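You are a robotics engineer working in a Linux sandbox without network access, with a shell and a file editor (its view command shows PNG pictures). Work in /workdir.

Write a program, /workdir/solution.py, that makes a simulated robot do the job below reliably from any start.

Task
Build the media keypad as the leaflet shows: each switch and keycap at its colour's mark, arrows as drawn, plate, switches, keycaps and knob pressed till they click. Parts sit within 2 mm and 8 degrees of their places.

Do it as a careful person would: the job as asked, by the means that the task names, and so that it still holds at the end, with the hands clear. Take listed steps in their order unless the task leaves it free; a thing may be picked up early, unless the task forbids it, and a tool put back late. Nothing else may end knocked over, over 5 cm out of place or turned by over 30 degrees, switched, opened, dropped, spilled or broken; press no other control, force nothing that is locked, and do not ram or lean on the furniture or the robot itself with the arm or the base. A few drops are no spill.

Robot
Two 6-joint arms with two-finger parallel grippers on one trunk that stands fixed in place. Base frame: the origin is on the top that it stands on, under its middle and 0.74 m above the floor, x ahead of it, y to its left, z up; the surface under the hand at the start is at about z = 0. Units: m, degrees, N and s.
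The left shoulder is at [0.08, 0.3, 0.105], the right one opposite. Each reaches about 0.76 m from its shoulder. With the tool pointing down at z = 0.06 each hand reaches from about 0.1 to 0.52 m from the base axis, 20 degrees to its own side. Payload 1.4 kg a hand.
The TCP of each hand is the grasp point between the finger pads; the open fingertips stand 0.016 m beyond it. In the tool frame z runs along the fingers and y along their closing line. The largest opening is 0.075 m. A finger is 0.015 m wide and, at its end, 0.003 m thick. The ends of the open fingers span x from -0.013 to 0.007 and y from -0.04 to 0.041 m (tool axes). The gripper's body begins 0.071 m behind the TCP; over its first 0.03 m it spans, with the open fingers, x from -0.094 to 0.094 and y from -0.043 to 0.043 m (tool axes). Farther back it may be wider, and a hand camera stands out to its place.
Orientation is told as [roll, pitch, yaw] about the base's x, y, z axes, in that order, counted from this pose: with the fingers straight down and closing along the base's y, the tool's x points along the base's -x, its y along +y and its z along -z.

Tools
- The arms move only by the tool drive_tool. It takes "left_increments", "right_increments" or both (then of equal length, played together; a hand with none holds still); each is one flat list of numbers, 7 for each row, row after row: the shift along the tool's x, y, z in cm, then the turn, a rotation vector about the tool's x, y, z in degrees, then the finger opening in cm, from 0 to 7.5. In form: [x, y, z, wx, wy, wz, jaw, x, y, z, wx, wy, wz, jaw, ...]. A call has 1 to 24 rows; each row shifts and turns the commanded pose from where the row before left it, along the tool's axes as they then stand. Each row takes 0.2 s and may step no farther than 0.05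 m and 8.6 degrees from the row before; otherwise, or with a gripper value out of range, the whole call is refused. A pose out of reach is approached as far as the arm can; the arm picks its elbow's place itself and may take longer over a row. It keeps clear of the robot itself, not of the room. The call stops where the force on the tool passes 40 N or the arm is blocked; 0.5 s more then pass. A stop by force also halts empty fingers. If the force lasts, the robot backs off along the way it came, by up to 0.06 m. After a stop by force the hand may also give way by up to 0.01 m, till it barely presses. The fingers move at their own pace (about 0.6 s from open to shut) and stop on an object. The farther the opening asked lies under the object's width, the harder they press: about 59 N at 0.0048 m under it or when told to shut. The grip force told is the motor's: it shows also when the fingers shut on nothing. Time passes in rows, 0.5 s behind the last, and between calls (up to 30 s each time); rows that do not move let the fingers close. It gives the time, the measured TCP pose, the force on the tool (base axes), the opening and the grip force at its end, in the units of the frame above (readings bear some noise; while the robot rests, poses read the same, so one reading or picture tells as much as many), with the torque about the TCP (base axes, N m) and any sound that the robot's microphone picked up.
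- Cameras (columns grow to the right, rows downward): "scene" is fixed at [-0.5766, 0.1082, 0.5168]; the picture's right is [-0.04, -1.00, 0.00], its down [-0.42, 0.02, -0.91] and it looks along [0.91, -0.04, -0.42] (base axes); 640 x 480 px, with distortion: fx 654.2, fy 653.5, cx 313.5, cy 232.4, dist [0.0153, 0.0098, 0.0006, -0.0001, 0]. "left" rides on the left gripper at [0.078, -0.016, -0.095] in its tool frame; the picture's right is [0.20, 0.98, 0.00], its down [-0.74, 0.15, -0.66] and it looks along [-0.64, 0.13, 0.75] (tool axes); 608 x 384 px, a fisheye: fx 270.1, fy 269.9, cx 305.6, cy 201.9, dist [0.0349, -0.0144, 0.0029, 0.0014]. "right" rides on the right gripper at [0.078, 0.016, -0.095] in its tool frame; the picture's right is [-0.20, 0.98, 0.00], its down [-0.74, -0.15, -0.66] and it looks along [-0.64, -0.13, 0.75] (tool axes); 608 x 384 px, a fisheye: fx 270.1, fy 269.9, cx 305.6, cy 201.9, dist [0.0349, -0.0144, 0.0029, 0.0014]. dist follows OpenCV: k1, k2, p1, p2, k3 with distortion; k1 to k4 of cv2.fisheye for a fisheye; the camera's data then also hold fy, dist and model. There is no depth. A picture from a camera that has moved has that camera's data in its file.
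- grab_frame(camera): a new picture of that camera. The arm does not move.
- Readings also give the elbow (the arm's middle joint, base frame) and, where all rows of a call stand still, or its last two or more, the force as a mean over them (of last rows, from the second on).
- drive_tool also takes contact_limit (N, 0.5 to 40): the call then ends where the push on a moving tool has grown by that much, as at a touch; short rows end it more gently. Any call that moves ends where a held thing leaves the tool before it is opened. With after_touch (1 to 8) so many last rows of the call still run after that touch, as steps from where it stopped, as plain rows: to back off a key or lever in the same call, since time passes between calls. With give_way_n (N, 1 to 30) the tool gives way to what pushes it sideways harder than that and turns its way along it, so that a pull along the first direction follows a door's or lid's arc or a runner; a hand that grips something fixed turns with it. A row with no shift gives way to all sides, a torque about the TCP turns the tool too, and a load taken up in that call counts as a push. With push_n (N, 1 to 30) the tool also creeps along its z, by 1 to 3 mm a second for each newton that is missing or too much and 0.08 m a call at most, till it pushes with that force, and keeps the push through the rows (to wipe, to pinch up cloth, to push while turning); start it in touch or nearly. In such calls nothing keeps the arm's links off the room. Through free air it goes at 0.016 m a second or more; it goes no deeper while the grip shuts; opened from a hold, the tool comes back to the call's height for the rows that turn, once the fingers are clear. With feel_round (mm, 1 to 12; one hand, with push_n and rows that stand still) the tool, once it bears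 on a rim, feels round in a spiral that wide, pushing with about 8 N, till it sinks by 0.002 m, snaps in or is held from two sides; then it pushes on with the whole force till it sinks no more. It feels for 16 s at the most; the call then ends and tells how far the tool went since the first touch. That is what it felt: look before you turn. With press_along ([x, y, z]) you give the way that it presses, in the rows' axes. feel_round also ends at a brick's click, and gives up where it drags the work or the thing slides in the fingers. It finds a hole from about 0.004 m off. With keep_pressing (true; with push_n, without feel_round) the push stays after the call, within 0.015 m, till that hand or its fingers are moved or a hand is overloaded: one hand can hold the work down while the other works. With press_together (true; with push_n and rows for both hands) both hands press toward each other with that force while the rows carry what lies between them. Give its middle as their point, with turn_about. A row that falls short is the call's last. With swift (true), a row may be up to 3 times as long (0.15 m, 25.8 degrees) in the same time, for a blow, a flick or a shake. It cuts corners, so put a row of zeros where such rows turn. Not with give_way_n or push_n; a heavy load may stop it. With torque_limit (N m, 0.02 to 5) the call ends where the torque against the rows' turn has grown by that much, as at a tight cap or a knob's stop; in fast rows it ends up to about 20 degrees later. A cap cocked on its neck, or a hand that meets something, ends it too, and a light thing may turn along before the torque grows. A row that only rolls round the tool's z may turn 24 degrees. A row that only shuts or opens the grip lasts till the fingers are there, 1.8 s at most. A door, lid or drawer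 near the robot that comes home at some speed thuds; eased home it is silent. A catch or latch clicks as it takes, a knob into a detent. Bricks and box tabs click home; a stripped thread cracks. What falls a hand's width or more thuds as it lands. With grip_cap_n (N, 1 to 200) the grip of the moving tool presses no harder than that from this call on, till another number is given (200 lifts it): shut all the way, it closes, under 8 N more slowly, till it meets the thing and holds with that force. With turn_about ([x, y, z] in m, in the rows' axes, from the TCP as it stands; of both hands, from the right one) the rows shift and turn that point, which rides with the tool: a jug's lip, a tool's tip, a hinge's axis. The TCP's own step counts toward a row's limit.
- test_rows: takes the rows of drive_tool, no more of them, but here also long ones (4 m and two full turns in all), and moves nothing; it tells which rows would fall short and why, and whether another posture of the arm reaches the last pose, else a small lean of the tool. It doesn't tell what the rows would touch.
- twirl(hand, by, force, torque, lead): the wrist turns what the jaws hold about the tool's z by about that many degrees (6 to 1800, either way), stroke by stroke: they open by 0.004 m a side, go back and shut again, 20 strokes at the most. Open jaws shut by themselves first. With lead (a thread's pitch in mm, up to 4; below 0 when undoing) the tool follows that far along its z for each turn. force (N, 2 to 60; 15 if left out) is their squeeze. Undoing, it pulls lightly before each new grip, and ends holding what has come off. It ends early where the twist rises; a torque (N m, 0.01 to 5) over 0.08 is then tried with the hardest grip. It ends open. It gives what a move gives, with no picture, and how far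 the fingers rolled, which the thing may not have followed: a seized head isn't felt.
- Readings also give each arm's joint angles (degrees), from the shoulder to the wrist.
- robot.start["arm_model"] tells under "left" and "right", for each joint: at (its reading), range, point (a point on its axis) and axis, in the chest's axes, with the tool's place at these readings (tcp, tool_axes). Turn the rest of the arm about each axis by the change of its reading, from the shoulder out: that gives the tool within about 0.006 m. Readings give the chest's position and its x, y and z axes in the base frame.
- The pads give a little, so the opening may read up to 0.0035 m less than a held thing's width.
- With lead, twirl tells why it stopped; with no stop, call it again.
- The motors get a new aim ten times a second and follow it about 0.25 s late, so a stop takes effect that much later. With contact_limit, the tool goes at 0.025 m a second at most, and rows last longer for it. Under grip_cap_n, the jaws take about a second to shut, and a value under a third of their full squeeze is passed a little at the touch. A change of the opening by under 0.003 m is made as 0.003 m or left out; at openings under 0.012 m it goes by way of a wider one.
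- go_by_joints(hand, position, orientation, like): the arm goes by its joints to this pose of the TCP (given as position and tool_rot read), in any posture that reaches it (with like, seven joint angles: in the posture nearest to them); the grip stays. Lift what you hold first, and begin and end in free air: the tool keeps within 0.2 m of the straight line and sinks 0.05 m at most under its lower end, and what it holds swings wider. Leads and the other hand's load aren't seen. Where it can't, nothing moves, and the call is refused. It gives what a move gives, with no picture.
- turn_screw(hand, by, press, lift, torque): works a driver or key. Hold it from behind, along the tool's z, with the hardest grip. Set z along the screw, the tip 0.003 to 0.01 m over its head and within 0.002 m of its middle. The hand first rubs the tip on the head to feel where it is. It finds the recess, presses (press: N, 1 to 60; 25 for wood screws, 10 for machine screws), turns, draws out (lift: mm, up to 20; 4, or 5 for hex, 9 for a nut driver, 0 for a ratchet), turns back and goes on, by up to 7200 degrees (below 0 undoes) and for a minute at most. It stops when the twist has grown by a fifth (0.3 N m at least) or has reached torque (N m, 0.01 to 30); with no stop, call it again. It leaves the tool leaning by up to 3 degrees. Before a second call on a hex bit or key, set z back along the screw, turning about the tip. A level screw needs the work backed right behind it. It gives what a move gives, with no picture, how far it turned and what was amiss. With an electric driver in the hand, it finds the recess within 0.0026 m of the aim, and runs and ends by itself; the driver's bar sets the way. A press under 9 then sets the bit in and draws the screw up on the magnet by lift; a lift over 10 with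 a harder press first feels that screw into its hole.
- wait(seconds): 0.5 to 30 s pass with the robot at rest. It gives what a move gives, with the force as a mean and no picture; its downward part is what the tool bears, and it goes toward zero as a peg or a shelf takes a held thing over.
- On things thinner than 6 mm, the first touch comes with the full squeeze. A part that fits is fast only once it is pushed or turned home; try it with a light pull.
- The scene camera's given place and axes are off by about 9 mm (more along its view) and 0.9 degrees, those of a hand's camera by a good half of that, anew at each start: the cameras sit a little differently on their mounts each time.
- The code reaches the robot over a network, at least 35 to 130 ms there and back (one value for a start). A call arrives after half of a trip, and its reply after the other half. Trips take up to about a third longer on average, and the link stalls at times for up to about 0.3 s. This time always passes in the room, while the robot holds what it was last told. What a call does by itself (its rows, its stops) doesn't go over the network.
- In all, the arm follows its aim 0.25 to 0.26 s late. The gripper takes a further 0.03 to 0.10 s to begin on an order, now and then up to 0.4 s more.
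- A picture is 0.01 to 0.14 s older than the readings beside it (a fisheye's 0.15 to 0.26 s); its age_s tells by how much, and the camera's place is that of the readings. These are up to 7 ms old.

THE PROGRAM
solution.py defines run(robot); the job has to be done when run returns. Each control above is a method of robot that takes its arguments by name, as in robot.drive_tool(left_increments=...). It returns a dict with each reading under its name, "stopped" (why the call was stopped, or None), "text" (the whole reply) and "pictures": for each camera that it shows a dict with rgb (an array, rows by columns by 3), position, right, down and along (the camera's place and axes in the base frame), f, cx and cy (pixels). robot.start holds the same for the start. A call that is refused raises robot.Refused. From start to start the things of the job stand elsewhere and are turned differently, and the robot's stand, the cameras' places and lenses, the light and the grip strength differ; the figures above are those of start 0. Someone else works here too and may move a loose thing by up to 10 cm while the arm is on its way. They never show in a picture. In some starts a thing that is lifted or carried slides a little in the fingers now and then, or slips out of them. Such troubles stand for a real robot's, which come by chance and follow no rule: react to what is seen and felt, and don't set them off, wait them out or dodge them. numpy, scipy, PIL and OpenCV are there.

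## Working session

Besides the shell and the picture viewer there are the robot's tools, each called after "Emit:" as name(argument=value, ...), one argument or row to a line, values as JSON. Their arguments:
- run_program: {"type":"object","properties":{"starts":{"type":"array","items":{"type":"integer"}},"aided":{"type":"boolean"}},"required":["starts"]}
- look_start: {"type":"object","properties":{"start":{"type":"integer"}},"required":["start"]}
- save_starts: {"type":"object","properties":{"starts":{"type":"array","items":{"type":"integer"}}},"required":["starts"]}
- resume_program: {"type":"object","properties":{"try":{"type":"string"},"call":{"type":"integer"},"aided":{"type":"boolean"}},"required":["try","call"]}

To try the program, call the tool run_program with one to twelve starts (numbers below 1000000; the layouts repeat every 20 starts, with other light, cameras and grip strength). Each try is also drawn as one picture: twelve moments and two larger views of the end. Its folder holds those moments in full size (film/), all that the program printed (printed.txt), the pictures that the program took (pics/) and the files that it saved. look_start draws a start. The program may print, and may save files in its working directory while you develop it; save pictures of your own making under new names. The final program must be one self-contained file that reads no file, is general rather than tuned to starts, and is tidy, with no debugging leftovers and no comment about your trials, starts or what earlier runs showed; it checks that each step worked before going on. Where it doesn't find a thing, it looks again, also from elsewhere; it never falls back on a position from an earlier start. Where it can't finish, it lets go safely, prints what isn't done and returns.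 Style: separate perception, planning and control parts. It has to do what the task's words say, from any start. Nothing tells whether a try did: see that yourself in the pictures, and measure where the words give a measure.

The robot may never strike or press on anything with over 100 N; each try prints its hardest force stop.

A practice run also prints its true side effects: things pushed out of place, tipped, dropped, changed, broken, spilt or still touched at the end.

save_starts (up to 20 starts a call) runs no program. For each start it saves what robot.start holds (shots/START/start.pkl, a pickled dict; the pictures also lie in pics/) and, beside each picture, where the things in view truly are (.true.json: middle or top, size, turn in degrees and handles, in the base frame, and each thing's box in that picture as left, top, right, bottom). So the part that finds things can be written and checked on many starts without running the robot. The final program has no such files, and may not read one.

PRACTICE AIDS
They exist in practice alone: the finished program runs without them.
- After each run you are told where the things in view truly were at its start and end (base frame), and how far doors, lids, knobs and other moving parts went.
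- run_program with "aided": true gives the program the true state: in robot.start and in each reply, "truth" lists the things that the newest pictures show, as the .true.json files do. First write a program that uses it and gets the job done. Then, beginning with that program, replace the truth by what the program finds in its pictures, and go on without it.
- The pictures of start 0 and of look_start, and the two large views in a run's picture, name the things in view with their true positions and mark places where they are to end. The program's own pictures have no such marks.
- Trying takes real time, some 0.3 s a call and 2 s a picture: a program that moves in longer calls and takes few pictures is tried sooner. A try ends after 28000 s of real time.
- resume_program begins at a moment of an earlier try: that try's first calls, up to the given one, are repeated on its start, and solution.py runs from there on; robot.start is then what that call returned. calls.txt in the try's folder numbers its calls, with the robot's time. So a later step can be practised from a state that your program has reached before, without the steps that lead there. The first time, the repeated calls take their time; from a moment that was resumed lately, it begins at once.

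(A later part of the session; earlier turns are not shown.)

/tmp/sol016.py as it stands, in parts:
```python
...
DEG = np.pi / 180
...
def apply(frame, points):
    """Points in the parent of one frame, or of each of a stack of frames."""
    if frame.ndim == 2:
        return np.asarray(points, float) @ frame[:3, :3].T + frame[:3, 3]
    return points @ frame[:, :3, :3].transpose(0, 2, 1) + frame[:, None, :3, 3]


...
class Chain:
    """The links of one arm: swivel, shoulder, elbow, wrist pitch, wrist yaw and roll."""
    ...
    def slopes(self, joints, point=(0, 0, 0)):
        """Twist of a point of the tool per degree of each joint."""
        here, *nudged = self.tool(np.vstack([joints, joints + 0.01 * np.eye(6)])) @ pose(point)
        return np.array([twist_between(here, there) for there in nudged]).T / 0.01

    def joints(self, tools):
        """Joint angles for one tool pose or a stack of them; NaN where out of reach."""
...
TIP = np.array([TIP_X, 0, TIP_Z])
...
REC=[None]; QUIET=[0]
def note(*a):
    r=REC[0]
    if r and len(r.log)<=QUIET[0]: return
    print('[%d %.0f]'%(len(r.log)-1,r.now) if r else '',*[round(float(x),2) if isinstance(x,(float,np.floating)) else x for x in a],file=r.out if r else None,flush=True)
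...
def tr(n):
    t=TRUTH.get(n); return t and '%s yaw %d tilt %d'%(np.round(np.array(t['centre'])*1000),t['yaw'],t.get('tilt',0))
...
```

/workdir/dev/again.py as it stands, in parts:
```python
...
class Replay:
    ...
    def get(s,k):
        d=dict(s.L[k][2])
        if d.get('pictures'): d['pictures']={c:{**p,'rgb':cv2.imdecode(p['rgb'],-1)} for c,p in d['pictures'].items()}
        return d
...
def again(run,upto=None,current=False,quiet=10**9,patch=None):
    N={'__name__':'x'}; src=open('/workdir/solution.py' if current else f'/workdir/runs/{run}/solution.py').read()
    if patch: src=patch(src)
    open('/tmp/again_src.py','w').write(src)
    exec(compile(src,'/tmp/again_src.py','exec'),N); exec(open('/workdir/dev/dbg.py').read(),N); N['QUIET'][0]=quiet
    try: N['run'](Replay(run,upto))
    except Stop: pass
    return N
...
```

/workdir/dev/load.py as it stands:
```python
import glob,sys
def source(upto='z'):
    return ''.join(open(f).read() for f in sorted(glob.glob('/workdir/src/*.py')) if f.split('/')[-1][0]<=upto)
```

```bash
cd /workdir; grep -v "fit \|press\|guess" runs/016_start7/notes.txt | cut -c1-220 | grep -v "route.*bend \[0. 0. 0. 0. 0. 0.\]"
```

```text
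[0 0] FOUND switch plate [372.  342.6  13.2] yaw -70 tilt 0 | true [371. 341.  16.] yaw -69 tilt 0
[2 2] route right [  0. -20. 115.  82.  90.   0.] worst 1.31 ends [1.31 0.8 ] bend [  5.01  -6.48  -2.87  -5.64  -1.33 -23.41]
[18 31] FOUND circuit board [164.3 442.9   0.3] yaw -43 tilt 1 | true [167. 445.  10.] yaw -43 tilt 0
[24 41] FOUND keypad case [419.8 -39.6   0. ] yaw 114 tilt 0 | true [413. -42.  12.] yaw 115 tilt 0
[33 58] leg circuit board left cost 1.18 0.0 tilt 0.0 to [406.24 -41.56  15.42] SEAT
[36 61] FOUND green keycap [274.1 299.    0.8] yaw -50 tilt 2 | true [277. 302.   6.] yaw -49 tilt 0
[44 69] GRIP circuit board 10.9 [0.11 0.45 0.32]
[45 70] TEXT stopped in row 5 (left hand): the held thing left the tool; the commanded pose is now the measured one stopped in row 5 (left hand): the held thing left the tool; the commanded pose is now the measured one
[46 71] HITCH the circuit board slipped out of the fingers
[46 71] viewpoint [165.36 442.54  10.  ] left 0.0
[51 76] viewpoint [195.61 349.43  10.  ] left 0.1
[54 80] viewpoint [144.47 455.21  10.  ] left 0.0
[57 84] viewpoint [ 86.15 385.    10.  ] left 14.88
[57 84] route left [-83.9  -33.58 126.82  85.86  90.68   4.55] worst 14.88 ends [ 0.   14.88] bend [ -4.72   0.81  -7.37  -6.23 -12.76   2.2 ]
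[60 90] route left [  0.21  -3.22  96.93  78.36  89.03 -76.85] worst 7.94 ends [7.94 0.01] bend [  8.66   6.93  -9.57  -5.98  -2.94 -13.64]
[76 118] FOUND circuit board [165.6 444.1  -0.5] yaw -43 tilt 0 | true [169. 445.  10.] yaw -43 tilt 0
[93 147] leg circuit board left cost 1.48 0.5 tilt 15.0 to [408.06 -44.51  15.42] SEAT
[108 166] GRIP circuit board 10.9 [ 0.66 -0.1   0.77]
[111 169] HELD circuit board 10.9 [-0.3  0.1  0.7 -0.3 -0.4 -0.1]
[111 169] leg circuit board left cost 0.94 0.0 tilt 14.62 to [407.99 -44.43  15.42] SEAT
[111 169] route left [ 34.96  42.15  57.37  67.92  82.02 -30.75] worst 0.0 ends [0. 0.] bend [  1.38 -13.36  -2.53   3.96 -16.4    9.03]
[121 187] TRY circuit board [0. 0.] False [ 0.7  0.3  7.4  0.2 -0.4 -0.1] F [-1.9  2.5  2. ]
[128 194] TRY circuit board [0. 0.] True [ 0.9  0.   1.2  0.5 -0.6 -0.1] F [-3.3  2.1  0.6]
[135 201] SEATED circuit board True [ 0.9  0.2  2.5  0.3  0.1 -0.1] [413. -43.  25.] yaw 115 tilt 0
[135 201] leg switch plate left cost 2.01 1.0 tilt 15.0 to [408.02 -44.69  17.01] SEAT
[151 221] GRIP switch plate 51.1 [-2.06 -0.09 -1.62]
[154 223] HELD switch plate 51.1 [ 0.3 -0.  -2.   0.3  0.1  0.1]
[154 223] leg switch plate left cost 1.2 0.0 tilt 15.05 to [407.99 -44.84  17.01] SEAT
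[166 242] TRY switch plate [0. 0.] True [ 1.2  0.2  2.   0.4 -0.6 -0.1] F [-3.   3.2  0.3]
[170 246] TEXT None heard: snap
[176 252] SEATED switch plate True [ 1.7 -0.8  0.5 -0.2  0.  -0.1] [413. -42.  19.] yaw 115 tilt 0
[176 252] viewpoint [176.62  49.37  10.  ] left 0.0
[179 257] FOUND red keycap [174.7  51.2   2.2] yaw 44 tilt 1 | true [182.  52.   6.] yaw -46 tilt 0
[179 257] FOUND yellow keycap [181.9 -25.3   1.9] yaw -96 tilt 1 | true [190. -25.   6.] yaw -96 tilt 0
[179 257] FOUND green key switch [222.4  51.7   0.3] yaw 36 tilt 2 | true [228.  52.   9.] yaw 36 tilt 0
[179 257] FOUND blue keycap [224.6 -25.3   1.3] yaw -80 tilt 1 | true [232. -25.   6.] yaw -80 tilt 0
[179 257] FOUND purple key switch [254.4  86.    0.3] yaw 7 tilt 1 | true [260.  87.   9.] yaw -84 tilt 0
[179 257] viewpoint [373.29  85.95  10.  ] left 0.0
[182 264] FOUND red key switch [374.   78.6   2.4] yaw 46 tilt 1 | true [381.  80.   9.] yaw 136 tilt 0
[182 264] FOUND volume knob [289.6 157.4   8.7] yaw -44 tilt 99 | true [296. 164.   8.] yaw -44 tilt 0
[182 264] leg red key switch right cost 2.66 1.64 tilt 15.0 to [ 433.52 -101.04   14.29] SEAT
[195 281] GRIP red key switch 14.4 [-4.17 -4.15 -6.69]
[198 284] HELD red key switch 14.4 [-9.  -0.  -3.4 -1.8 -2.8 -1.5]
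[198 284] leg red key switch right cost 12.44 0.0 tilt 12.29 to [300. -90.   0.] STOPOVER
[208 296] leg red key switch right cost 0.14 0.04 tilt 0.0 to [ 432.44 -103.28   14.28] SEAT
[214 304] HITCH the red key switch is not where it was
[214 304] viewpoint [295.87 -96.15  10.  ] right 0.0
[218 310] viewpoint [293.62 -96.22  10.  ] right 0.0
[221 315] viewpoint [326.12  -3.04  10.  ] right 0.0
[224 319] FOUND red key switch [293.4 -94.6  -0.9] yaw 29 tilt 26 | true [303. -95.   8.] yaw 118 tilt 31
[224 319] leg red key switch right cost 1.29 0.29 tilt 15.0 to [ 432.3  -102.93   14.38] SEAT
[237 334] GRIP red key switch 14.4 [-2.24 -1.83 -2.41]
[240 337] HELD red key switch 14.4 [-2.6 -0.5 -3.7  4.2 -3.1 -0.4]
[240 337] leg red key switch right cost 12.87 0.0 tilt 18.56 to [250.  10.   0.] STOPOVER
[240 337] route right [  73.95   16.73  103.85   56.13  108.68 -104.72] worst 0.0 ends [0. 0.] bend [ 4.1  -7.77 -4.84 -1.01 -3.72  9.49]
[250 351] leg red key switch right cost 1.46 1.36 tilt 0.0 to [ 433.17 -102.66   14.37] SEAT
[262 367] GRIP red key switch 14.4 [-0.41 -0.54 -0.4 ]
[265 370] HELD red key switch 14.4 [-0.4 -0.  -0.3  0.1  0.1  0. ]
[265 370] leg red key switch right cost 0.17 0.0 tilt 0.12 to [ 433.18 -102.67   14.37] SEAT
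[281 391] TRY red key switch [0. 0.] False [ 0.5  1.5  3.2 -0.1  0.2 -0. ] F [ 0.6 -0.4  3.7]
[293 404] TRY red key switch [0. 0.] False [  0.   -0.2   2.9 -14.3  -2.7   0.3] F [-0.9 -0.5  3.5]
[294 406] TEXT stopped in row 2 (right hand): the force on the tool passed its limit at 40 N (the readings are from after the stop); the commanded pose is now the measured one stops so far: 1, the hardest at 40 N | stopp
[295 406] HITCH the right arm was stopped on its way
[295 406] leg red key switch right cost 12.52 0.0 tilt 13.68 to [340.  60.   0.] STOPOVER
[297 410] route right [ 56.4   27.14  84.98  52.58  86.52 -97.37] worst 0.55 ends [0.55 0.  ] bend [-7.52 -9.91  0.14 -2.99  5.53  8.38]
[308 428] leg red key switch right cost 1.29 0.21 tilt 15.0 to [ 433.24 -102.54   14.37] SEAT
[311 433] FOUND red key switch [340.6  58.    0.1] yaw 68 tilt 26 | true [348.  63.   8.] yaw -24 tilt 31
[311 433] HITCH the red key switch is not where it was
[311 433] leg red key switch left cost 7.78 3.81 tilt 30.0 to [ 433.31 -102.47   14.34] SEAT
[330 458] GRIP red key switch 14.0 [3.24 2.91 2.34]
[333 460] HELD red key switch 14.0 [ 3.4 -0.1  2.6  0.1 -0.4  0. ]
[333 460] leg red key switch left cost 3.87 0.0 tilt 29.65 to [ 433.5  -102.5    14.34] SEAT
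[336 464] FOUND keypad case [415.3 -43.1   0.1] yaw 121 tilt 0 | true [421. -40.  12.] yaw 121 tilt 0
[350 482] TRY red key switch [0. 0.] False [-15.2  -4.    4.6   0.1   1.2  -0.2] F [-3.8  2.3  1.5]
[363 498] TRY red key switch [0. 0.] False [-11.7  -3.3   4.6   0.3   0.7  -0.1] F [ 0.8 -1.1  3.3]
[376 513] TRY red key switch [0.9 0. ] False [-9.7 -3.6  4.8  0.2  0.5  0.1] F [-1.9  1.4  1.6]
[384 522] TRY red key switch [0.  0.9] False [-1.1 -0.8  2.9  0.6 -0.5 -0.1] F [-3.5  4.   1.5]
[403 548] TRY red key switch [-0.9  0. ] False [-10.3  -1.6   6.6   7.5 -48.1   0.2] F [ 1.3 -2.1  4.1]
[404 552] TEXT None left hand out of reach, approached as far as the arm can: row 16 (row 16: the arm would meet the robot's body; short by 0.012 m and 1.0 degrees)
[405 553] HITCH the left arm was stopped on its way
[405 553] leg red key switch left cost inf inf tilt 180.0 to [446.97 -96.78  14.68] SEAT
```

```bash
cd /workdir/dev; cat > tr.py <<'E'
"""trace: python tr.py RUN k0 k1"""
import sys
from again import *
run,k0,k1=sys.argv[1],int(sys.argv[2]),int(sys.argv[3])
def patch(s): return s+'''
_nr=note_reply
def note_reply(arm,d):
    r=REC[0]; e=r.log[-1]; n=len(e[1].get(arm.side+'_increments',[]))//7
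    note('      ',arm.side[0],n,'q',arm.joints,'lead',arm.aim-arm.joints,'p',apply(arm.pose,TIP).round(1),'F',arm.force,'w',arm.opening); _nr(arm,d)
'''
again(run,k1,quiet=k0,patch=patch)
E
export OMP_NUM_THREADS=1; python tr.py 016_start7 183 199 | cut -c1-220; python tr.py 016_start7 336 351 | cut -c1-220
```

```text
Trying again: the circuit board slipped out of the fingers.
[183 268]        l 11 q [  0.07 -20.13 114.92  82.3   90.42  -0.02] lead [-0.27 -0.57  0.63  0.   -0.11 -0.28] p [201.6 300.2 136.1] F [ 1.5 -0.6  0.8] w 74.9
[183 268] route right [51.03 51.39 42.63 70.12 92.41  5.79] worst 0.65 ends [0.65 0.  ] bend [0. 0. 0. 0. 0. 0.]
[184 272]        r 16 q [51.27 51.13 43.53 69.22 92.52  6.01] lead [-0.04  0.96 -1.45  0.61  0.17  0.09] p [373.6  80.5  51.2] F [-3.9 -5.5 -1.9] w 29.6
[185 273]        r 1 q [51.39 51.17 43.31 69.24 92.49  6.01] lead [-0.16  0.92 -1.23  0.58  0.21  0.08] p [373.2  81.9  51.9] F [-2.5 -2.8 -0.9] w 29.6
[186 273]    fit keypad case len 905 sup 0.96 like 0.97 m 31.1
[186 273]    fit red key switch len 145 sup 0.99 like 1.00 m 6.8
[186 273]    fit volume knob len 117 sup 0.72 like 1.00 m 11.3
[187 275]        r 3 q [51.19 47.25 56.68 58.8  92.01  5.51] lead [-0.4  -0.73 -0.31  0.   -0.26  0.  ] p [369.1  77.8  21.5] F [4.6 5.1 0.7] w 29.6
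[188 276]        r 1 q [51.19 47.24 56.89 58.77 92.    5.51] lead [-0.41 -0.72 -0.52  0.04 -0.26 -0.  ] p [368.6  77.2  20.6] F [ 1.7  2.8 -0.3] w 29.6
[189 276]    fit red key switch len 166 sup 0.96 like 0.96 m 7.9
[190 277]        r 2 q [51.08 47.09 59.74 55.64 92.11  5.7 ] lead [-0.51 -0.3  -0.63  0.08 -0.    0.27] p [368.8  77.3   9.5] F [2.6 4.7 0.8] w 29.6
[191 278]        r 1 q [51.06 47.15 59.77 55.61 92.11  5.69] lead [-0.49 -0.36 -0.66  0.1   0.    0.28] p [368.9  77.1   8.9] F [1.2 3.7 1.1] w 29.6
[192 278]    fit red key switch len 186 sup 0.93 like 0.95 m 1.3
[193 279]        r 3 q [51.35 46.7  60.31 55.   93.54  5.72] lead [-0.29  0.1  -0.55 -0.12 -0.44 -0.03] p [373.   74.7  10.2] F [ 0.2 -0.2  0.6] w 29.6
[194 280]        r 3 q [51.51 46.7  61.12 54.82 93.3   5.71] lead [-0.16  0.01 -0.8   0.18 -0.2   0.  ] p [369.6  73.5   6.4] F [1.1 0.9 0.8] w 29.6
[195 281]        r 1 q [51.47 46.68 61.4  54.52 93.3   5.7 ] lead [-0.13  0.02 -1.08  0.48 -0.21  0.02] p [369.6  73.5   5.3] F [1.9 1.7 0.7] w 14.4
[195 281] GRIP red key switch 14.4 [-4.17 -4.15 -6.69]
[196 283]        r 5 q [51.57 46.42 53.01 63.4  93.28  5.71] lead [-0.1   0.4  -1.14  0.51 -0.14  0.12] p [367.9  73.3  44.1] F [-1.3 -2.1 -0.7] w 14.4
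[197 284]        r 1 q [51.59 46.4  53.01 63.41 93.29  5.71] lead [-0.12  0.42 -1.14  0.5  -0.16  0.12] p [367.8  73.3  44.2] F [-0.5 -1.5 -0.8] w 14.4
[198 284]    fit red key switch len 129 sup 0.92 like 0.88 m 13.2
[198 284]    fit keypad case len 935 sup 0.97 like 0.98 m 12.6
[198 284]    fit red key switch len 126 sup 0.90 like 0.88 m 6.7
[198 284]    fit volume knob len 116 sup 0.81 like 1.00 m 8.1
[198 284] HELD red key switch 14.4 [-9.  -0.  -3.4 -1.8 -2.8 -1.5]
[198 284] leg red key switch right cost 12.44 0.0 tilt 12.29 to [300. -90.   0.] STOPOVER
[198 284] route right [ 42.45   9.52 107.58  49.82  94.63  14.37] worst 0.41 ends [0. 0.] bend [0. 0. 0. 0. 0. 0.]
[199 287]        r 8 q [ 42.66   9.5  107.72  50.13  94.74  14.1 ] lead [-0.41 -0.68  0.41 -0.61  0.17  0.57] p [291.  -93.6  44.5] F [2.4 2.4 0.2] w 14.4
cpu 18 calls 200
Trying again: the circuit board slipped out of the fingers.
Trying again: the red key switch is not where it was.
Trying again: the right arm was stopped on its way.
Trying again: the red key switch is not where it was.
[336 464]    fit red key switch len 141 sup 0.89 like 0.82 m 62.0
[336 464]    fit red key switch len 146 sup 0.56 like 0.83 m 39.4
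[336 464]    fit keypad case len 765 sup 0.18 like 0.26 m 77.4
[336 464]    fit red key switch len 146 sup 0.56 like 0.83 m 39.4
[336 464]    guess None case 3.96 s0.93 y121 t0;
[336 464] FOUND keypad case [415.3 -43.1   0.1] yaw 121 tilt 0 | true [421. -40.  12.] yaw 121 tilt 0
[337 466]        l 3 q [ 43.92  50.89  47.53  52.53  82.29 -14.61] lead [-0.15 -1.39  1.2  -0.81  0.28  0.13] p [446.5 -99.1  47.4] F [ 1.1 -0.8  0.6] w 13.7
[338 467]        l 2 q [ 43.61  50.77  50.5   49.7   82.22 -14.67] lead [-0.09 -1.54  1.59 -1.09  0.36 -0.14] p [448.8 -97.2  35.4] F [ 2.3 -2.5 -0.5] w 13.7
[339 468]        l 1 q [ 43.68  50.68  50.69  49.61  82.38 -14.78] lead [ 0.01 -1.42  1.03 -0.64  0.25 -0.16] p [449.  -96.6  35.3] F [ 4.1 -3.5  1.3] w 13.7
[340 469]        l 1 q [ 43.7   50.68  50.69  49.61  82.3  -14.81] lead [-0.01 -1.42  1.03 -0.64  0.33 -0.13] p [448.9 -96.8  35.3] F [ 3.2 -2.7  0.6] w 13.7
[341 469]    fit red key switch len 147 sup 0.72 like 0.67 m 44.5
[341 469]    fit red key switch len 141 sup 0.46 like 0.84 m 17.8
[341 469]    fit keypad case len 847 sup 0.98 like 0.99 m 5.5
[342 471]        l 3 q [ 43.62  50.71  49.99  50.13  81.5  -14.79] lead [ 0.07 -0.04  0.71 -0.6   0.41 -0.02] p [447.7 -98.9  37.8] F [-1.8  2.1  0. ] w 13.7
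[343 472]        l 3 q [ 43.61  50.95  49.02  50.29  82.11 -14.79] lead [ 0.01 -0.23  0.96 -0.76 -0.2   0.01] p [451.2 -99.6  40.9] F [-3.4  1.8 -0.1] w 13.7
[344 473]        l 3 q [ 43.63  51.02  48.51  50.    81.88 -14.87] lead [-0.02 -0.08  0.52 -0.47  0.03  0.08] p [ 453.  -102.4   43.7] F [-2.5  0.5 -0.7] w 13.7
[345 474]        l 3 q [ 43.61  51.08  47.8   50.11  81.8  -14.91] lead [ 0.02 -0.05  0.7  -0.58  0.08  0.04] p [ 454.4 -104.1   47.3] F [ 1.8 -2.2  1.1] w 13.7
[346 476]        l 3 q [ 43.68  51.18  47.6   49.42  81.88 -14.78] lead [-0.07 -0.1   0.2   0.11  0.03 -0.13] p [ 457.1 -106.5   48.7] F [0.4 0.1 0.4] w 13.7
[347 477]        l 3 q [ 43.64  51.3   46.49  50.09  81.87 -14.77] lead [ 0.04 -0.12  1.11 -0.56  0.01 -0.01] p [ 457.9 -107.5   53.1] F [ 1.8 -2.4  0.5] w 13.7
[348 478]        l 3 q [ 43.69  51.43  46.03  49.92  81.88 -14.79] lead [-0.05 -0.13  0.46 -0.39 -0.01  0.02] p [ 459.6 -109.2   55. ] F [-2.2  1.8 -0.3] w 13.7
[349 480]        l 3 q [ 43.61  51.56  45.54  49.97  81.87 -14.79] lead [ 0.08 -0.14  0.49 -0.44  0.01  0.  ] p [ 460.7 -110.2   56.6] F [-3.8  2.8 -1.3] w 13.7
[350 482]        l 12 q [ 43.6   53.78  45.58  49.89  81.8  -14.8 ] lead [ 0.01  0.92 -0.05  0.07  0.07  0.01] p [ 459.2 -108.6   35. ] F [-3.8  2.3  1.5] w 13.7
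[350 482] TRY red key switch [0. 0.] False [-15.2  -4.    4.6   0.1   1.2  -0.2] F [-3.8  2.3  1.5]
[351 484]        l 2 q [ 43.77  50.27  51.61  48.42  82.32 -14.68] lead [ 0.07 -1.15  0.62  0.13  0.26 -0.  ] p [450.3 -98.   35.2] F [ 4.6 -4.5  1. ] w 13.7
cpu 30 calls 352
```

```bash
cd /workdir/dev; cat > b1.py <<'E'
import sys,pickle
from again import *
def patch(s): return s+'''
DATA=[]
_nr=note_reply
def note_reply(arm,d):
    r=REC[0]; e=r.log[-1]; n=len(e[1].get(arm.side+'_increments',[]))//7
    DATA.append((len(r.log)-1,arm.side,e[0],n,arm.joints.copy(),arm.aim.copy(),arm.force,np.array(d[arm.side+'_torque']),apply(arm.pose,TIP),d['stopped']))
'''
for run in sys.argv[1:]:
    N=again(run,patch=patch); pickle.dump(N['DATA'],open(f'/tmp/data_{run}.pkl','wb'))
E
export OMP_NUM_THREADS=1; (python b1.py 016_start7 016_start4 >/dev/null &  python b1.py 016_start10 > /dev/null; wait); cat plot.py; cat > b2.py <<'E'
import pickle,sys
from load import *
exec(source('b'))
np.set_printoptions(suppress=True,linewidth=200,precision=2)
K=np.array([80,80,80,10,10,10])*1000*DEG**2
for k,side,name,n,q,aim,F,T,p,st in pickle.load(open(f'/tmp/data_{sys.argv[1]}.pkl','rb')):
    if side!=sys.argv[2] or not (n==1 and p[2]>45 or name=='go_by_joints'): continue
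    c=Chain(side); S=c.slopes(q); lead=-S.T@np.r_[F,T*1000]/K
    b=lead-(aim-q); w=c.slopes(q)@b; 
    print(k,name[:2],'q',q.round(),'bias',b,'cart',w[:3].round(1),(w[3:]/DEG).round(2))
E
python b2.py 016_start7 right; python b2.py 016_start7 left
```

```text
import cv2,numpy as np
def scatter(sets,xr,yr,title='',size=(380,300),grid=(.5,.5)):
    im=np.full((size[1],size[0],3),255,np.uint8); X=lambda x:int((x-xr[0])/(xr[1]-xr[0])*(size[0]-1)); Y=lambda y:int((yr[1]-y)/(yr[1]-yr[0])*(size[1]-1))
    for x in np.arange(np.ceil(xr[0]/grid[0])*grid[0],xr[1],grid[0]): cv2.line(im,(X(x),0),(X(x),size[1]),(120,)*3 if abs(x)<1e-6 else (215,)*3); cv2.putText(im,'%g'%round(x,3),(X(x)+2,size[1]-3),0,.35,(0,0,0))
    for y in np.arange(np.ceil(yr[0]/grid[1])*grid[1],yr[1],grid[1]): cv2.line(im,(0,Y(y)),(size[0],Y(y)),(120,)*3 if abs(y)<1e-6 else (215,)*3); cv2.putText(im,'%g'%round(y,3),(2,Y(y)-2),0,.35,(0,0,0))
    for S,c in zip(sets,[(200,0,0),(0,0,220),(0,150,0),(0,150,200),(150,0,150),(0,0,0)]):
        for x,y in S: cv2.circle(im,(X(x),Y(y)),2,c,-1)
    cv2.putText(im,title,(40,14),0,.45,(0,0,0)); cv2.rectangle(im,(0,0),(size[0]-1,size[1]-1),(0,0,0)); return im
2 go q [ 1. 24. 73. 85. 90.  0.] bias [ 0.43 -1.87 -0.64  6.24 -1.05  0.36] cart [-24.7   5.5  18. ] [0.99 3.75 0.03]
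20 dr q [ -0.   0.  95.  84.  90. -75.] bias [ 0.01 -0.53  0.05 -2.7   0.36 -0.46] cart [11.  -1.2  1.9] [-0.39 -3.18  0.47]
23 dr q [20. 20. 75. 76. 90.  0.] bias [-0.12 -0.71 -0.02 -3.29 -0.08 -0.24] cart [13.   4.   3.9] [ 1.42 -3.76  0.13]
26 dr q [ 40.  -0.  95.  84.  90. 100.] bias [-0.1   0.39  0.08  1.44 -0.22 -0.79] cart [-5.1 -3.9 -2.3] [-1.06  1.59  0.7 ]
29 dr q [ 70.   0.  95.  84.  90. -40.] bias [-0.29 -0.31  0.21  0.93 -0.12  0.61] cart [-1.4 -5.3  0.8] [-0.73  0.41 -0.9 ]
32 dr q [  0. -21. 115.  82.  90.   0.] bias [ 0.15 -0.05  0.    1.17  0.81 -0.15] cart [-5.  -2.1  0.7] [-0.81  1.13  0.26]
79 dr q [  6.  -3.  97.  84.  99. -73.] bias [ 0.16 -0.56  0.45 -0.37 -0.22  0.02] cart [-0.7  1.2  0.1] [ 0.27 -0.46  0.15]
82 dr q [24. 17. 79. 75. 87. -8.] bias [ 0.   -0.88  0.51 -2.11 -0.46 -0.45] cart [5.6 3.6 2.5] [ 1.37 -2.13  0.52]
85 dr q [ 50.  -3.  97.  77.  96. 112.] bias [ 0.39  0.8   0.34  2.79 -1.29 -0.82] cart [-12.8  -5.6  -8.2] [-2.34  3.46  1.41]
88 dr q [ 75.  -4.  99.  79.  94. -41.] bias [0.1  0.38 0.34 0.62 0.34 0.39] cart [-0.6 -3.5 -2.6] [-1.34  0.06 -0.32]
89 dr q [ 75.  -4.  99.  79.  94. -41.] bias [ 0.34  0.2   0.21  1.77 -0.42  0.69] cart [-5.1 -6.9 -1.7] [-1.93  1.04 -0.31]
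92 dr q [  5. -25. 119.  77.  93. -15.] bias [ 0.7  -0.01 -0.    1.1   1.56 -0.2 ] cart [-4.2 -3.2  0.7] [-1.67  0.96  0.65]
185 dr q [51. 51. 43. 69. 92.  6.] bias [ 0.1  -1.3   0.53 -5.71  0.14 -0.14] cart [14.2 18.3 10.9] [ 4.95 -4.18  0.2 ]
210 dr q [ 33.   5. 114.  56.  90.  96.] bias [ 0.63  0.16  0.07  1.63  0.78 -0.59] cart [-7.5 -3.4 -2.5] [-1.7   1.12  1.16]
217 dr q [33. 20. 93. 65. 91. 33.] bias [ 0.29 -0.74  0.3  -2.08 -0.95  0.56] cart [4.  8.3 2. ] [ 2.18 -1.59 -0.25]
220 dr q [38. 24. 88. 67. 91.  8.] bias [ 0.34 -0.44 -0.22 -2.84 -0.57  0.76] cart [ 7.9 11.6  1.3] [ 2.62 -2.41 -0.41]
223 dr q [41. 39. 65. 75. 90. 41.] bias [-0.21 -1.23  0.5  -4.37  0.6   0.1 ] cart [15.  9.  4.] [ 2.92 -4.22 -0.32]
226 dr q [ 43.   9. 108.  58.  80. -76.] bias [0.22 0.74 0.46 2.84 0.12 0.3 ] cart [-11.8  -9.7  -6.4] [-2.86  2.94 -0.09]
239 dr q [ 41.  10. 107.  60.  77. -77.] bias [ 0.37  0.08  0.59 -1.09  0.06 -0.07] cart [ 0.   2.5 -2.9] [ 0.24 -0.38  0.44]
253 dr q [51. 20. 96. 58. 87. 50.] bias [ 0.3  -0.49  0.81 -1.79  0.89 -0.35] cart [ 2.8  2.1 -1.3] [ 0.57 -1.66  0.55]
264 dr q [ 51.  16. 100.  54.  86.  54.] bias [ 0.38  0.16  1.05  0.76  0.64 -0.27] cart [-6.  -6.7 -6.5] [-1.94  0.72  0.53]
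267 dr q [23. 36. 69. 75. 91. 88.] bias [ 0.23 -0.89 -0.2  -4.26  0.12  0.64] cart [17.5  8.8  7.3] [ 1.95 -4.99 -0.41]
297 go q [24. 59. 29. 82. 94. 84.] bias [-0.02 -3.14  9.24  2.23  0.19 -1.45] cart [-32.3 -15.3 -19.9] [-3.86  7.51  1.36]
300 dr q [ 56.  28.  85.  53.  86. -97.] bias [-0.5   0.07 -0.61  0.91 -0.05  0.13] cart [ 2.5 -3.2  1.7] [-0.27  0.27 -0.61]
307 dr q [ 57.  23.  92.  47.  89. -96.] bias [ 0.28  0.66 -0.08 -0.34  0.    0.22] cart [-1.1  2.4 -4.1] [-0.17  0.18  0.07]
310 dr q [53. 46. 51. 71. 91. -0.] bias [-0.05 -0.79  0.39 -2.19  0.63 -0.4 ] cart [7.1 5.1 4.7] [ 1.63 -2.12  0.22]
1 go q [ 1. 24. 74. 84. 90.  1.] bias [ 0.12 -0.95 -1.98  4.65  0.1   0.39] cart [-12.3  -0.6  16.3] [0.13 1.72 0.27]
5 dr q [  0.  -0.  95.  84.  90. -75.] bias [ 0.52  0.53  0.39  2.09 -0.98  0.99] cart [-10.   -5.3  -4.3] [-0.98  3.02  0.46]
8 dr q [20. 20. 75. 76. 90.  0.] bias [-0.33 -0.23 -0.07 -3.59  0.54 -0.28] cart [15.8 -1.7  1.3] [-0.8  -3.86  0.15]
11 dr q [ 40.  -0.  95.  84.  90. 100.] bias [ 0.06  0.55 -0.16  1.15 -0.56 -0.29] cart [-4.3  1.1 -1.6] [ 0.57  1.54 -0.35]
14 dr q [ 70.  -0.  95.  84.  90. -40.] bias [-0.01 -0.03  0.29 -0.81 -0.12  0.31] cart [ 0.3 -2.2 -1.4] [-0.56 -0.07  0.32]
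17 dr q [  0. -21. 115.  82.  90.   0.] bias [ 0.19  0.1  -0.1   1.44  0.18  0.12] cart [-5.7 -0.1  0.9] [ 0.17  1.44 -0.06]
48 go q [-37.  -9. 120.  69.  91.   8.] bias [ 0.26  0.9   0.01 -0.8   0.25 -0.01] cart [ 2.5  1.8 -3.2] [ 0.14  0.24 -0.27]
50 dr q [-47. -14. 115.  78.  91. -49.] bias [0.28 0.28 0.39 1.09 0.66 0.36] cart [-4.7 -3.9 -1.5] [-0.84  1.68  0.09]
53 dr q [-20. -20. 120.  79.  90. -22.] bias [-0.17  0.13  0.01  0.1   0.5  -0.53] cart [-1.1  2.  -0.1] [ 0.39  0.4  -0.35]
56 dr q [-59. -12. 114.  77.  91. -31.] bias [ 0.03 -0.19  0.44 -0.73  0.47 -0.13] cart [-0.5  1.8 -1.4] [ 0.65  0.16 -0.15]
59 dr q [-83. -34. 127.  86.  91.   5.] bias [ 0.35 -0.18  0.    0.81 -0.54  0.39] cart [ 1.9 -3.7  0.7] [-0.69 -0.47  0.03]
63 dr q [  0.  -3.  97.  79.  89. -77.] bias [-0.15  0.   -0.13 -0.44 -0.37  0.33] cart [ 2.  -0.4  0.5] [-0.41 -0.56  0.44]
66 dr q [ 24.  17.  77.  71.  96. -12.] bias [-0.15 -0.88 -0.21 -2.06  0.04 -0.07] cart [ 8.2 -2.5  7.1] [-1.25 -2.89  0.09]
69 dr q [48. -3. 98. 76. 97. 83.] bias [-0.21  0.47  0.08  2.79 -0.37 -0.68] cart [-8.1  8.9 -3.9] [ 2.34  2.5  -0.5 ]
72 dr q [ 77.  -0.  99.  77.  97. -48.] bias [-0.29 -0.16 -0.45 -0.92 -0.02  0.1 ] cart [ 2.3 -4.6  2.3] [-1.51 -0.32  0.39]
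75 dr q [  0. -24. 117.  78.  86.  -6.] bias [ 0.37  0.2  -0.46  0.49  0.86 -0.24] cart [-0.4  1.7  1.4] [ 0.89  0.22 -0.46]
114 dr q [ 35.  42.  57.  68.  82. -31.] bias [-0.11 -0.94 -0.38 -4.93 -0.64 -0.2 ] cart [ 18.5 -14.   10.4] [-4.08 -4.82 -0.23]
134 dr q [ 41.  35.  69.  63.  84. -24.] bias [-0.05  0.44  0.48 -0.03  0.08  0.16] cart [-1.3  1.8 -5.5] [0.63 0.66 0.22]
137 dr q [ -7.  11. 103.  70. 105. 104.] bias [ 0.11  0.66 -0.91 -1.27 -0.37  0.21] cart [10.  -0.5  0.3] [-0.17 -1.61  0.12]
138 dr q [ -7.  11. 104.  70. 105. 103.] bias [-0.02  0.7  -0.44  1.53 -0.05 -0.34] cart [-5.  -0.7 -1.5] [-0.29  1.86 -0.3 ]
153 dr q [ -7.  12. 103.  70. 105. 103.] bias [ 0.07  0.6   0.1   0.68 -0.32 -0.16] cart [-3.7 -1.8 -3.3] [-0.49  1.37 -0.2 ]
156 dr q [ 50.  44.  55.  66.  86. -16.] bias [ 0.29 -1.01  1.34  0.33 -0.83  0.42] cart [-7.8  1.5  1.6] [-0.04  1.14 -0.11]
175 dr q [ 44.  52.  39.  75.  85. -22.] bias [-0.1  -1.02 -0.41 -5.44  0.25 -0.28] cart [ 19.3 -16.3  12. ] [-4.59 -5.16 -0.11]
178 dr q [ 52.   7. 109.  63.  89.  51.] bias [-0.31  0.85  0.25  2.49  0.1  -0.86] cart [-5.9 11.2 -3.7] [ 2.9   2.1  -0.56]
181 dr q [28. 37. 68. 76. 90. 26.] bias [-0.09 -0.52 -0.83 -3.78 -0.26  0.5 ] cart [17.3 -9.7  4. ] [-2.61 -4.41  0.58]
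314 dr q [ 25.   4. 123.  21.  69.  15.] bias [-0.4   0.03 -0.91  1.46 -0.15 -0.66] cart [1.  2.4 2.7] [ 0.33  0.23 -0.19]
332 dr q [ 21.   4. 125.  17.  63.  14.] bias [-0.04  0.4   0.2  -1.95  0.12  0.52] cart [ 5.4 -1.9 -0.4] [-0.55 -0.99  0.49]
335 dr q [ 45.  51.  42.  59.  80. -19.] bias [-0.16 -0.11 -2.2  -5.84 -0.58 -0.27] cart [ 21.8 -21.6  21.7] [-6.05 -5.55 -0.35]
405 dr q [ 48. -33. 143.  38.  83.  -9.] bias [-0.02  0.18  0.53  2.72  0.3  -0.06] cart [-8.1 10.4 -8.2] [2.73 2.09 0.13]
```

```bash
cd /workdir/dev; cat > b3.py <<'E'
import pickle,sys
from load import *
exec(source('b'))
np.set_printoptions(suppress=True,linewidth=200,precision=1)
D=[d for d in pickle.load(open(f'/tmp/data_{sys.argv[1]}.pkl','rb')) if d[1]==sys.argv[2]]
LAG=np.array([0.2, 0.7, 0.55, 0.3, 0.28, 0.3])
for i,(k,side,name,n,q,aim,F,T,p,st) in enumerate(D):
    if name=='go_by_joints': print(k,'SYNC',q.round(),aim-q); continue
    if i<2 or n!=1 or D[i-1][3]<4 or p[2]<40: continue
    s=np.sign(D[i-1][4]-D[i-2][4])*(abs(D[i-1][4]-D[i-2][4])>1.5)
    c=Chain(side); b=aim-q-LAG*s; w=c.slopes(q,(-44,0,-166))@b
    print(k,'q',q.round(),'s',s.astype(int),'bias',b,'wrist',w[:3].round(1),(w[3:]/DEG).round(1))
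E
python b3.py 016_start4 left | cut -c1-170 | head -75
```

```text
1 SYNC [ 0. 24. 75. 83. 90.  1.] [-0.   1.8  1.1 -3.4 -0.2 -0. ]
5 q [ -0.  -0.  95.  84.  90. -75.] s [ 0 -1  1  0  0 -1] bias [-0.1  0.3 -0.3  0.3  0.  -0.1] wrist [ 0.9  0.5 -0.1] [0.  0.3 0. ]
8 q [20. 20. 75. 76. 90. -0.] s [ 1  1 -1 -1  0  1] bias [-0.1 -0.4  0.1 -0.2  0.1  0.1] wrist [-1.   1.1  1.9] [-0.1 -0.4  0.2]
11 q [ 40.  -0.  95.  84.  90. 100.] s [ 1 -1  1  1  0  1] bias [-0.1  0.1 -0.  -0.1  0.  -0.1] wrist [ 0.8 -0.1 -0.6] [-0. -0. -0.]
14 q [ 70.  -0.  96.  84.  90. -40.] s [ 1  0  0  0  0 -1] bias [-0.   0.3 -0.3 -0.1 -0.  -0. ] wrist [ 0.5 -1.4 -0.2] [-0.1 -0.   0. ]
17 q [  0. -20. 115.  82.  90.   0.] s [-1 -1  1 -1  0  1] bias [-0.1  0.4 -0.2  0.1 -0.2 -0.2] wrist [ 1.5  0.3 -0.3] [-0.2  0.3 -0.1]
35 q [ -6.   2. 119.  62.  93.  -2.] s [-1  1  1 -1  1 -1] bias [ 0.  -0.4 -0.3  0.  -0.1  0. ] wrist [-0.1 -0.2  2.6] [-0.1 -0.6 -0. ]
47 q [ -5.   2. 118.  62.  93.  -2.] s [ 0 -1 -1  1  0  0] bias [-0.1  0.2 -0.3  0.2 -0.1  0. ] wrist [0.8 0.4 0. ] [-0.1  0.2  0.1]
50 q [  3.  14. 103.  66.  93. -23.] s [ 1  1 -1  1  0 -1] bias [-0.2 -0.7  0.6 -0.4  0.   0.3] wrist [-2.4  1.2  1.4] [ 0.  -0.5  0.5]
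51 SYNC [  3.  14. 103.  66.  93. -23.] [ 0.1 -0.   0.  -0.   0.  -0.2]
53 q [-4. 12. 89. 80. 93. 86.] s [-1  0 -1  1  0  1] bias [ 0.1 -0.4  0.   0.1 -0.   0.1] wrist [-1.4 -0.8  2. ] [-0.  -0.3 -0.1]
56 q [-14.   2. 118.  62.  92.  62.] s [-1 -1  1 -1  0 -1] bias [ 0.   0.4 -0.3  0.2 -0.3  0. ] wrist [ 1.3  0.2 -0.2] [-0.3  0.2  0. ]
69 q [-13.   2. 118.  62.  93.  63.] s [ 0 -1 -1  1  0  0] bias [ 0.   0.4 -0.2  0.1 -0.1 -0. ] wrist [ 1.1  0.  -0.8] [-0.1  0.3 -0. ]
72 q [-1. 21. 92. 69. 92. 42.] s [ 1  1 -1  1  0 -1] bias [ 0.1 -0.3 -0.1  0.2 -0.1  0.1] wrist [-0.7 -0.4  2.3] [-0.1 -0.2  0.1]
85 q [  6.  14. 101.  69.  93.  48.] s [ 0 -1 -1  1  0  0] bias [ 0.2  0.2 -0.1  0.1  0.1  0.3] wrist [ 0.6 -1.3 -0.6] [0.1 0.1 0. ]
88 q [-28.  17.  97.  65. 108.  75.] s [-1  1 -1 -1  1  1] bias [ 0.1 -0.4  0.1  0.   0.1 -0.1] wrist [-0.7 -1.3  1.6] [ 0.2 -0.2 -0.2]
99 q [-28.  17.  97.  65. 107.  75.] s [ 0 -1 -1  1  0  0] bias [ 0.   0.1 -0.2  0.1  0.  -0. ] wrist [0.6 0.  0.4] [ 0.   0.  -0.1]
102 q [ 10.  20.  93.  57.  85. -36.] s [ 1  1 -1 -1 -1 -1] bias [-0.1 -0.4  0.2  0.1 -0.1  0.1] wrist [-1.3  1.2  1.9] [-0.1 -0.1  0.2]
125 q [ 18.  14. 100.  56.  87. -29.] s [ 0 -1 -1  1  0  0] bias [ 0.1  0.2 -0.3  0.2 -0.   0.1] wrist [ 0.6 -0.7  0.1] [0.  0.1 0. ]
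128 q [ 30. -18. 131.  69.  92.  31.] s [ 1 -1  1  1  1  1] bias [-0.1  0.6 -0.2 -0.  -0.  -0.1] wrist [ 1.7 -0.6 -0.8] [ 0.2  0.3 -0. ]
131 q [29. 32. 74. 76. 92. 30.] s [ 0  1 -1  1  0  0] bias [-0.2 -0.1  0.2 -0.1 -0.1 -0.2] wrist [0.3 1.3 0.2] [-0.1 -0.  -0. ]
134 q [29. 28. 80. 73. 92. 60.] s [ 0 -1  1 -1  0  1] bias [-0.1  0.  -0.2  0.1  0.   0. ] wrist [0.6 0.7 0.7] [-0.  -0.1  0.2]
137 q [34. 36. 71. 77. 94. 27.] s [ 1  1 -1  1  0 -1] bias [-0.  -0.1  0.1 -0.1  0.1  0.1] wrist [-0.1  0.   0.1] [ 0.1 -0.2  0.1]
148 q [34. 35. 73. 75. 93. 26.] s [ 0  0 -1  1  0  0] bias [ 0.1 -1.1  0.4 -0.3 -0.2  0.1] wrist [-2.5  1.   6.2] [-0.7 -0.7  0.1]
151 q [15. 37. 68. 79. 91. 58.] s [-1  1 -1  1 -1  1] bias [ 0.2 -0.2 -0.1  0.1  0.1 -0. ] wrist [-0.8 -1.   2. ] [ 0.1 -0.2 -0.2]
310 q [  28.   25.   85.   71.   92. -110.] s [ 1 -1  1 -1  0 -1] bias [ 0.   0.1 -0.3  0.1 -0.1 -0. ] wrist [ 0.6 -0.3  0.9] [-0.1 -0.1 -0. ]
482 q [38. 35. 73. 75. 95. 39.] s [ 1  1 -1  1  1  1] bias [-0.  -0.2  0.1 -0.  -0.2  0. ] wrist [-0.3  0.4  0.8] [-0.3  0.1  0.1]
489 q [37. 36. 71. 78. 93. 39.] s [ 0  0 -1  1  0  0] bias [ 0.2 -0.5 -0.2  0.2 -0.   0.3] wrist [-1.8 -0.3  4.6] [-0.3 -0.4  0.1]
492 q [37. 33. 76. 73. 92. 39.] s [ 0 -1  1 -1  0  0] bias [ 0.   0.1 -0.4  0.1 -0.1  0. ] wrist [ 0.5 -0.5  1.5] [-0.2 -0.2  0. ]
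505 q [37. 32. 77. 72. 93. 38.] s [ 0 -1 -1  1  0  0] bias [ 0.   0.1 -0.4  0.4 -0.  -0. ] wrist [ 0.2 -0.4  1. ] [ 0.   0.1 -0.1]
508 q [ 24.  45.  53.  86.  92. -24.] s [-1  1 -1  1  0 -1] bias [ 0.   0.1 -0.1  0.2 -0.2 -0. ] wrist [-0.1 -0.3 -0.1] [-0.2  0.2 -0.1]
532 q [ 24.  45.  53.  86.  92. -23.] s [ 0  0 -1  1  0  0] bias [-0.   0.5 -0.2  0.3  0.3 -0.3] wrist [ 0.9 -0.1 -2.9] [ 0.5  0.5 -0.3]
535 q [ 11. -19. 134.  67.  93.  37.] s [-1 -1  1 -1  0  1] bias [ 0.3  0.6 -0.1  0.1  0.1  0.2] wrist [ 1.2 -1.3 -1. ] [ 0.2  0.4 -0.2]
553 q [ 12. -20. 135.  67.  93.  38.] s [ 0 -1 -1  1  0  0] bias [-0.1  0.4  0.   0.2  0.1 -0. ] wrist [ 0.6  0.3 -1. ] [0.2 0.5 0.1]
556 q [ 23.  38.  65.  81.  94. -23.] s [ 1  1 -1  1  0 -1] bias [-0.2 -0.1  0.1 -0.1  0.1  0. ] wrist [0.5 1.4 0.1] [ 0.  -0.1  0.2]
570 q [ 23.  38.  65.  82.  93. -24.] s [ 0  0 -1  1  0  0] bias [-0.  -0.3 -0.7  0.6 -0.  -0.1] wrist [-0.5  0.3  5.4] [-0.2 -0.4 -0.1]
573 q [38. 52. 43. 86. 93. 45.] s [ 1  1 -1  1  0  1] bias [-0.1 -0.2  0.3 -0.1  0.2 -0. ] wrist [-0.   0.9  0.4] [ 0.1 -0.1  0. ]
591 q [38. 51. 45. 85. 93. 45.] s [ 0  0 -1  1  0  0] bias [-0.   0.7 -0.6  0.5  0.  -0.1] wrist [ 1.1 -0.5 -2.6] [ 0.4  0.4 -0.1]
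594 q [ 21.  31.  76.  77.  91. -26.] s [-1 -1  1 -1  0 -1] bias [ 0.  -0.1  0.  -0.1 -0.1  0.2] wrist [-0.3 -0.1  0.8] [-0.2 -0.2  0.2]
609 q [ 21.  32.  75.  77.  91. -26.] s [ 0  0 -1  1  0  0] bias [-0.1 -0.7 -0.1  0.2  0.2 -0.3] wrist [-1.5  1.   5. ] [ 0.  -0.6 -0.3]
612 q [ 52.  27.  83.  72.  91. -39.] s [ 1 -1  1 -1  0 -1] bias [-0.1 -0.1 -0.2  0.   0.2  0.1] wrist [0.6 0.3 1.5] [-0.1 -0.3  0.2]
627 q [ 51.  27.  83.  72.  91. -39.] s [ 0  0 -1  1  0  0] bias [-0.  -0.9  0.1 -0.1  0.  -0.1] wrist [-1.3  1.7  5. ] [-0.6 -0.5 -0.1]
630 q [ 20.  27.  82.  75.  92. -28.] s [-1  0  0  1  0  1] bias [ 0.2 -0.6 -0.2 -0.1  0.2  0.2] wrist [-1.5 -0.9  5. ] [-0.1 -0.9 -0. ]
659 q [ 20.  28.  81.  76.  92. -28.] s [ 0  0 -1  1  0  0] bias [-0.2 -0.6 -0.2  0.1  0.  -0.3] wrist [-0.7  1.4  4.6] [-0.2 -0.6 -0.2]
662 q [46. 33. 75. 74. 91. 45.] s [ 1  1 -1 -1  0  1] bias [-0.2 -0.5  0.5  0.1 -0.2 -0.2] wrist [-0.3  2.6  0.9] [0.  0.2 0. ]
673 q [46. 32. 76. 74. 91. 45.] s [ 0  0 -1  1  0  0] bias [-0.  -0.8 -0.1  0.2 -0.  -0.1] wrist [-1.2  1.5  5.9] [-0.5 -0.5 -0.1]
676 q [ 19.  21.  91.  71.  94. -28.] s [-1 -1  1 -1  1 -1] bias [ 0.3  0.2 -0.3  0.1  0.1  0.1] wrist [ 0.2 -2.1  0. ] [ 0.1  0.  -0.2]
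773 q [ 19.  21.  91.  71.  94. -28.] s [ 0 -1 -1  1  0  0] bias [ 0.1  0.2 -0.2  0.2 -0.1  0.1] wrist [ 0.2 -0.7 -0.2] [-0.1  0.2  0. ]
776 q [ 45. -30. 140.  64. 104.  60.] s [ 1 -1  1 -1  1  1] bias [-0.2  0.6 -0.2  0.1 -0.  -0.1] wrist [ 1.4 -0.7 -0.3] [0.3 0.3 0.1]
790 q [ 45. -28. 139.  64. 104.  60.] s [ 0 -1 -1  1  0  0] bias [ 0.1  0.2  0.1  0.1 -0.  -0. ] wrist [-0.  -0.2 -1.1] [ 0.3  0.3 -0.1]
793 q [ 21.  26.  81.  62.  85. -26.] s [-1  1 -1 -1 -1 -1] bias [ 0.  -0.1  0.   0.2 -0.1 -0.1] wrist [-0.6 -0.1  0.6] [-0.1  0.1 -0.2]
808 q [ 20.  26.  79.  64.  84. -26.] s [ 0  0 -1  1  0  0] bias [-0.1 -0.7 -0.   0.  -0.1 -0.2] wrist [-1.3  1.5  4.4] [-0.3 -0.6 -0.1]
811 q [ 63.  16. 101.  67.  91. 116.] s [ 1 -1  1  1  1  1] bias [-0.   0.1 -0.3  0.1 -0.1 -0. ] wrist [ 0.7 -0.7  0.6] [-0.1  0.   0. ]
822 q [ 63.  16. 101.  66.  89. 117.] s [ 0 -1 -1  1  0  0] bias [-0.1 -0.   0.2 -0.2  0.  -0.1] wrist [ 0.4  0.6 -0.7] [-0. -0.  0.]
825 q [ 23.  34.  70.  78.  93. -24.] s [-1  1 -1  1  1 -1] bias [-0.   0.  -0.4  0.3 -0.3 -0. ] wrist [ 0.2 -0.   1.4] [-0.3  0.1 -0. ]
840 q [ 23.  33.  70.  78.  93. -24.] s [ 0  0 -1  1  0  0] bias [ 0.1 -0.9  0.2 -0.2  0.   0.2] wrist [-2.3  0.5  5. ] [-0.3 -0.8  0.1]
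843 q [ 55. -19. 131.  70.  92.  56.] s [ 1 -1  1 -1  0  1] bias [-0.2  0.4 -0.  -0.1 -0.1 -0. ] wrist [ 1.3 -0.6 -1.2] [0.2 0.3 0.2]
876 q [ 48.  37.  70.  73.  94. -75.] s [ 1  1 -1 -1  1 -1] bias [-0.1 -0.2  0.   0.2 -0.1  0. ] wrist [-0.2  0.8  1.4] [-0.1  0.1  0.1]
892 q [ 48.  38.  68.  75.  93. -74.] s [ 0  0 -1  1  0  0] bias [ 0.  -1.   0.2 -0.2 -0.  -0. ] wrist [-1.6  1.5  6.1] [-0.7 -0.6 -0.1]
895 q [ 22.  27.  79.  73.  93. -25.] s [-1 -1  1 -1  0  1] bias [ 0.1 -0.1 -0.2  0.2 -0.3  0.1] wrist [-0.3 -0.3  1.6] [-0.3  0.   0. ]
909 q [ 22.  27.  80.  73.  93. -25.] s [ 0  0 -1  1  0  0] bias [ 0.1 -0.5 -0.1  0.1 -0.   0.1] wrist [-1.4  0.   4.1] [-0.2 -0.5  0.1]
912 q [ 80.   9. 109.  64.  92. -27.] s [ 1 -1  1 -1  0 -1] bias [-0.3  0.2 -0.4  0.2 -0.1  0.4] wrist [ 1.6 -0.7  0.6] [0.  0.1 0.6]
923 q [ 80.   9. 110.  64.  93. -26.] s [ 0 -1 -1  1  0  0] bias [-0.   0.2  0.   0.1 -0.   0. ] wrist [ 0.1 -0.1 -1. ] [0.3 0.1 0. ]
926 q [ 28.  13. 106.  63.  94.  88.] s [-1  1 -1  0  0  1] bias [ 0.2 -0.3 -0.1 -0.1 -0.  -0.1] wrist [-0.6 -0.9  1.9] [-0.2 -0.4 -0.3]
933 q [ 29.  13. 104.  64.  94.  88.] s [ 0 -1 -1  1  0  0] bias [-0.   0.3 -0.2  0.3  0.  -0.1] wrist [ 0.6 -0.1 -0.6] [ 0.2  0.3 -0.1]
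936 q [ 43.  17. 100.  66.  91. -77.] s [ 1  1 -1  1 -1 -1] bias [ 0.1 -0.2  0.1 -0.1  0.2 -0. ] wrist [-0.8  0.1  0.8] [ 0.  -0.3 -0.1]
948 q [ 43.  15. 102.  64.  92. -76.] s [ 0 -1 -1  1  0  0] bias [-0.1  0.2 -0.   0.1  0.  -0.2] wrist [ 0.5 -0.  -1. ] [ 0.2  0.2 -0.1]
951 q [ 20.  25.  83.  74.  91. -27.] s [-1  1 -1  1  0  1] bias [-0.1 -0.1  0.1  0.  -0.3 -0.3] wrist [-0.1  0.9  0.4] [-0.3  0.1 -0.1]
965 q [ 19.  24.  83.  73.  91. -27.] s [ 0  0 -1  1  0  0] bias [-0.1 -0.9  0.1  0.1  0.  -0.3] wrist [-2.3  1.6  5.1] [-0.2 -0.6 -0.2]
968 q [ 36.  11. 108.  63.  92.  -4.] s [ 1 -1  1 -1  0  1] bias [-0.1  0.1 -0.2  0.2  0.1 -0.2] wrist [0.8 0.4 0. ] [ 0.2  0.1 -0.1]
979 q [ 36.  10. 108.  62.  92.  -4.] s [ 0 -1 -1  1  0  0] bias [-0.1  0.4 -0.2  0.3  0.  -0.1] wrist [ 1.1 -0.1 -0.9] [0.3 0.3 0. ]
982 q [ 17.  18.  92.  69.  90. -29.] s [-1  1 -1  1 -1 -1] bias [ 0.  -0.2  0.   0.   0.1  0.1] wrist [-0.7 -0.1  1.2] [ 0.  -0.2  0. ]
1002 q [ 17.  18.  93.  69.  91. -28.] s [ 0 -1 -1  1  0  0] bias [ 0.1  0.2 -0.2  0.3  0.1 -0.1] wrist [ 0.4 -0.7 -0.1] [ 0.2  0.2 -0.1]
1005 q [ 36.  52.  44.  86.  92. -31.] s [ 1  1 -1  1  1 -1] bias [-0.1  0.3 -0.7  0.4  0.   0.1] wrist [0.7 0.  0.8] [ 0.  -0.   0.1]
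1017 q [ 36.  52.  45.  86.  93. -30.] s [ 0  0 -1  1  0  0] bias [ 0.   0.6 -0.4  0.3 -0.  -0. ] wrist [ 0.8 -0.8 -2.9] [ 0.3  0.4 -0.1]
```

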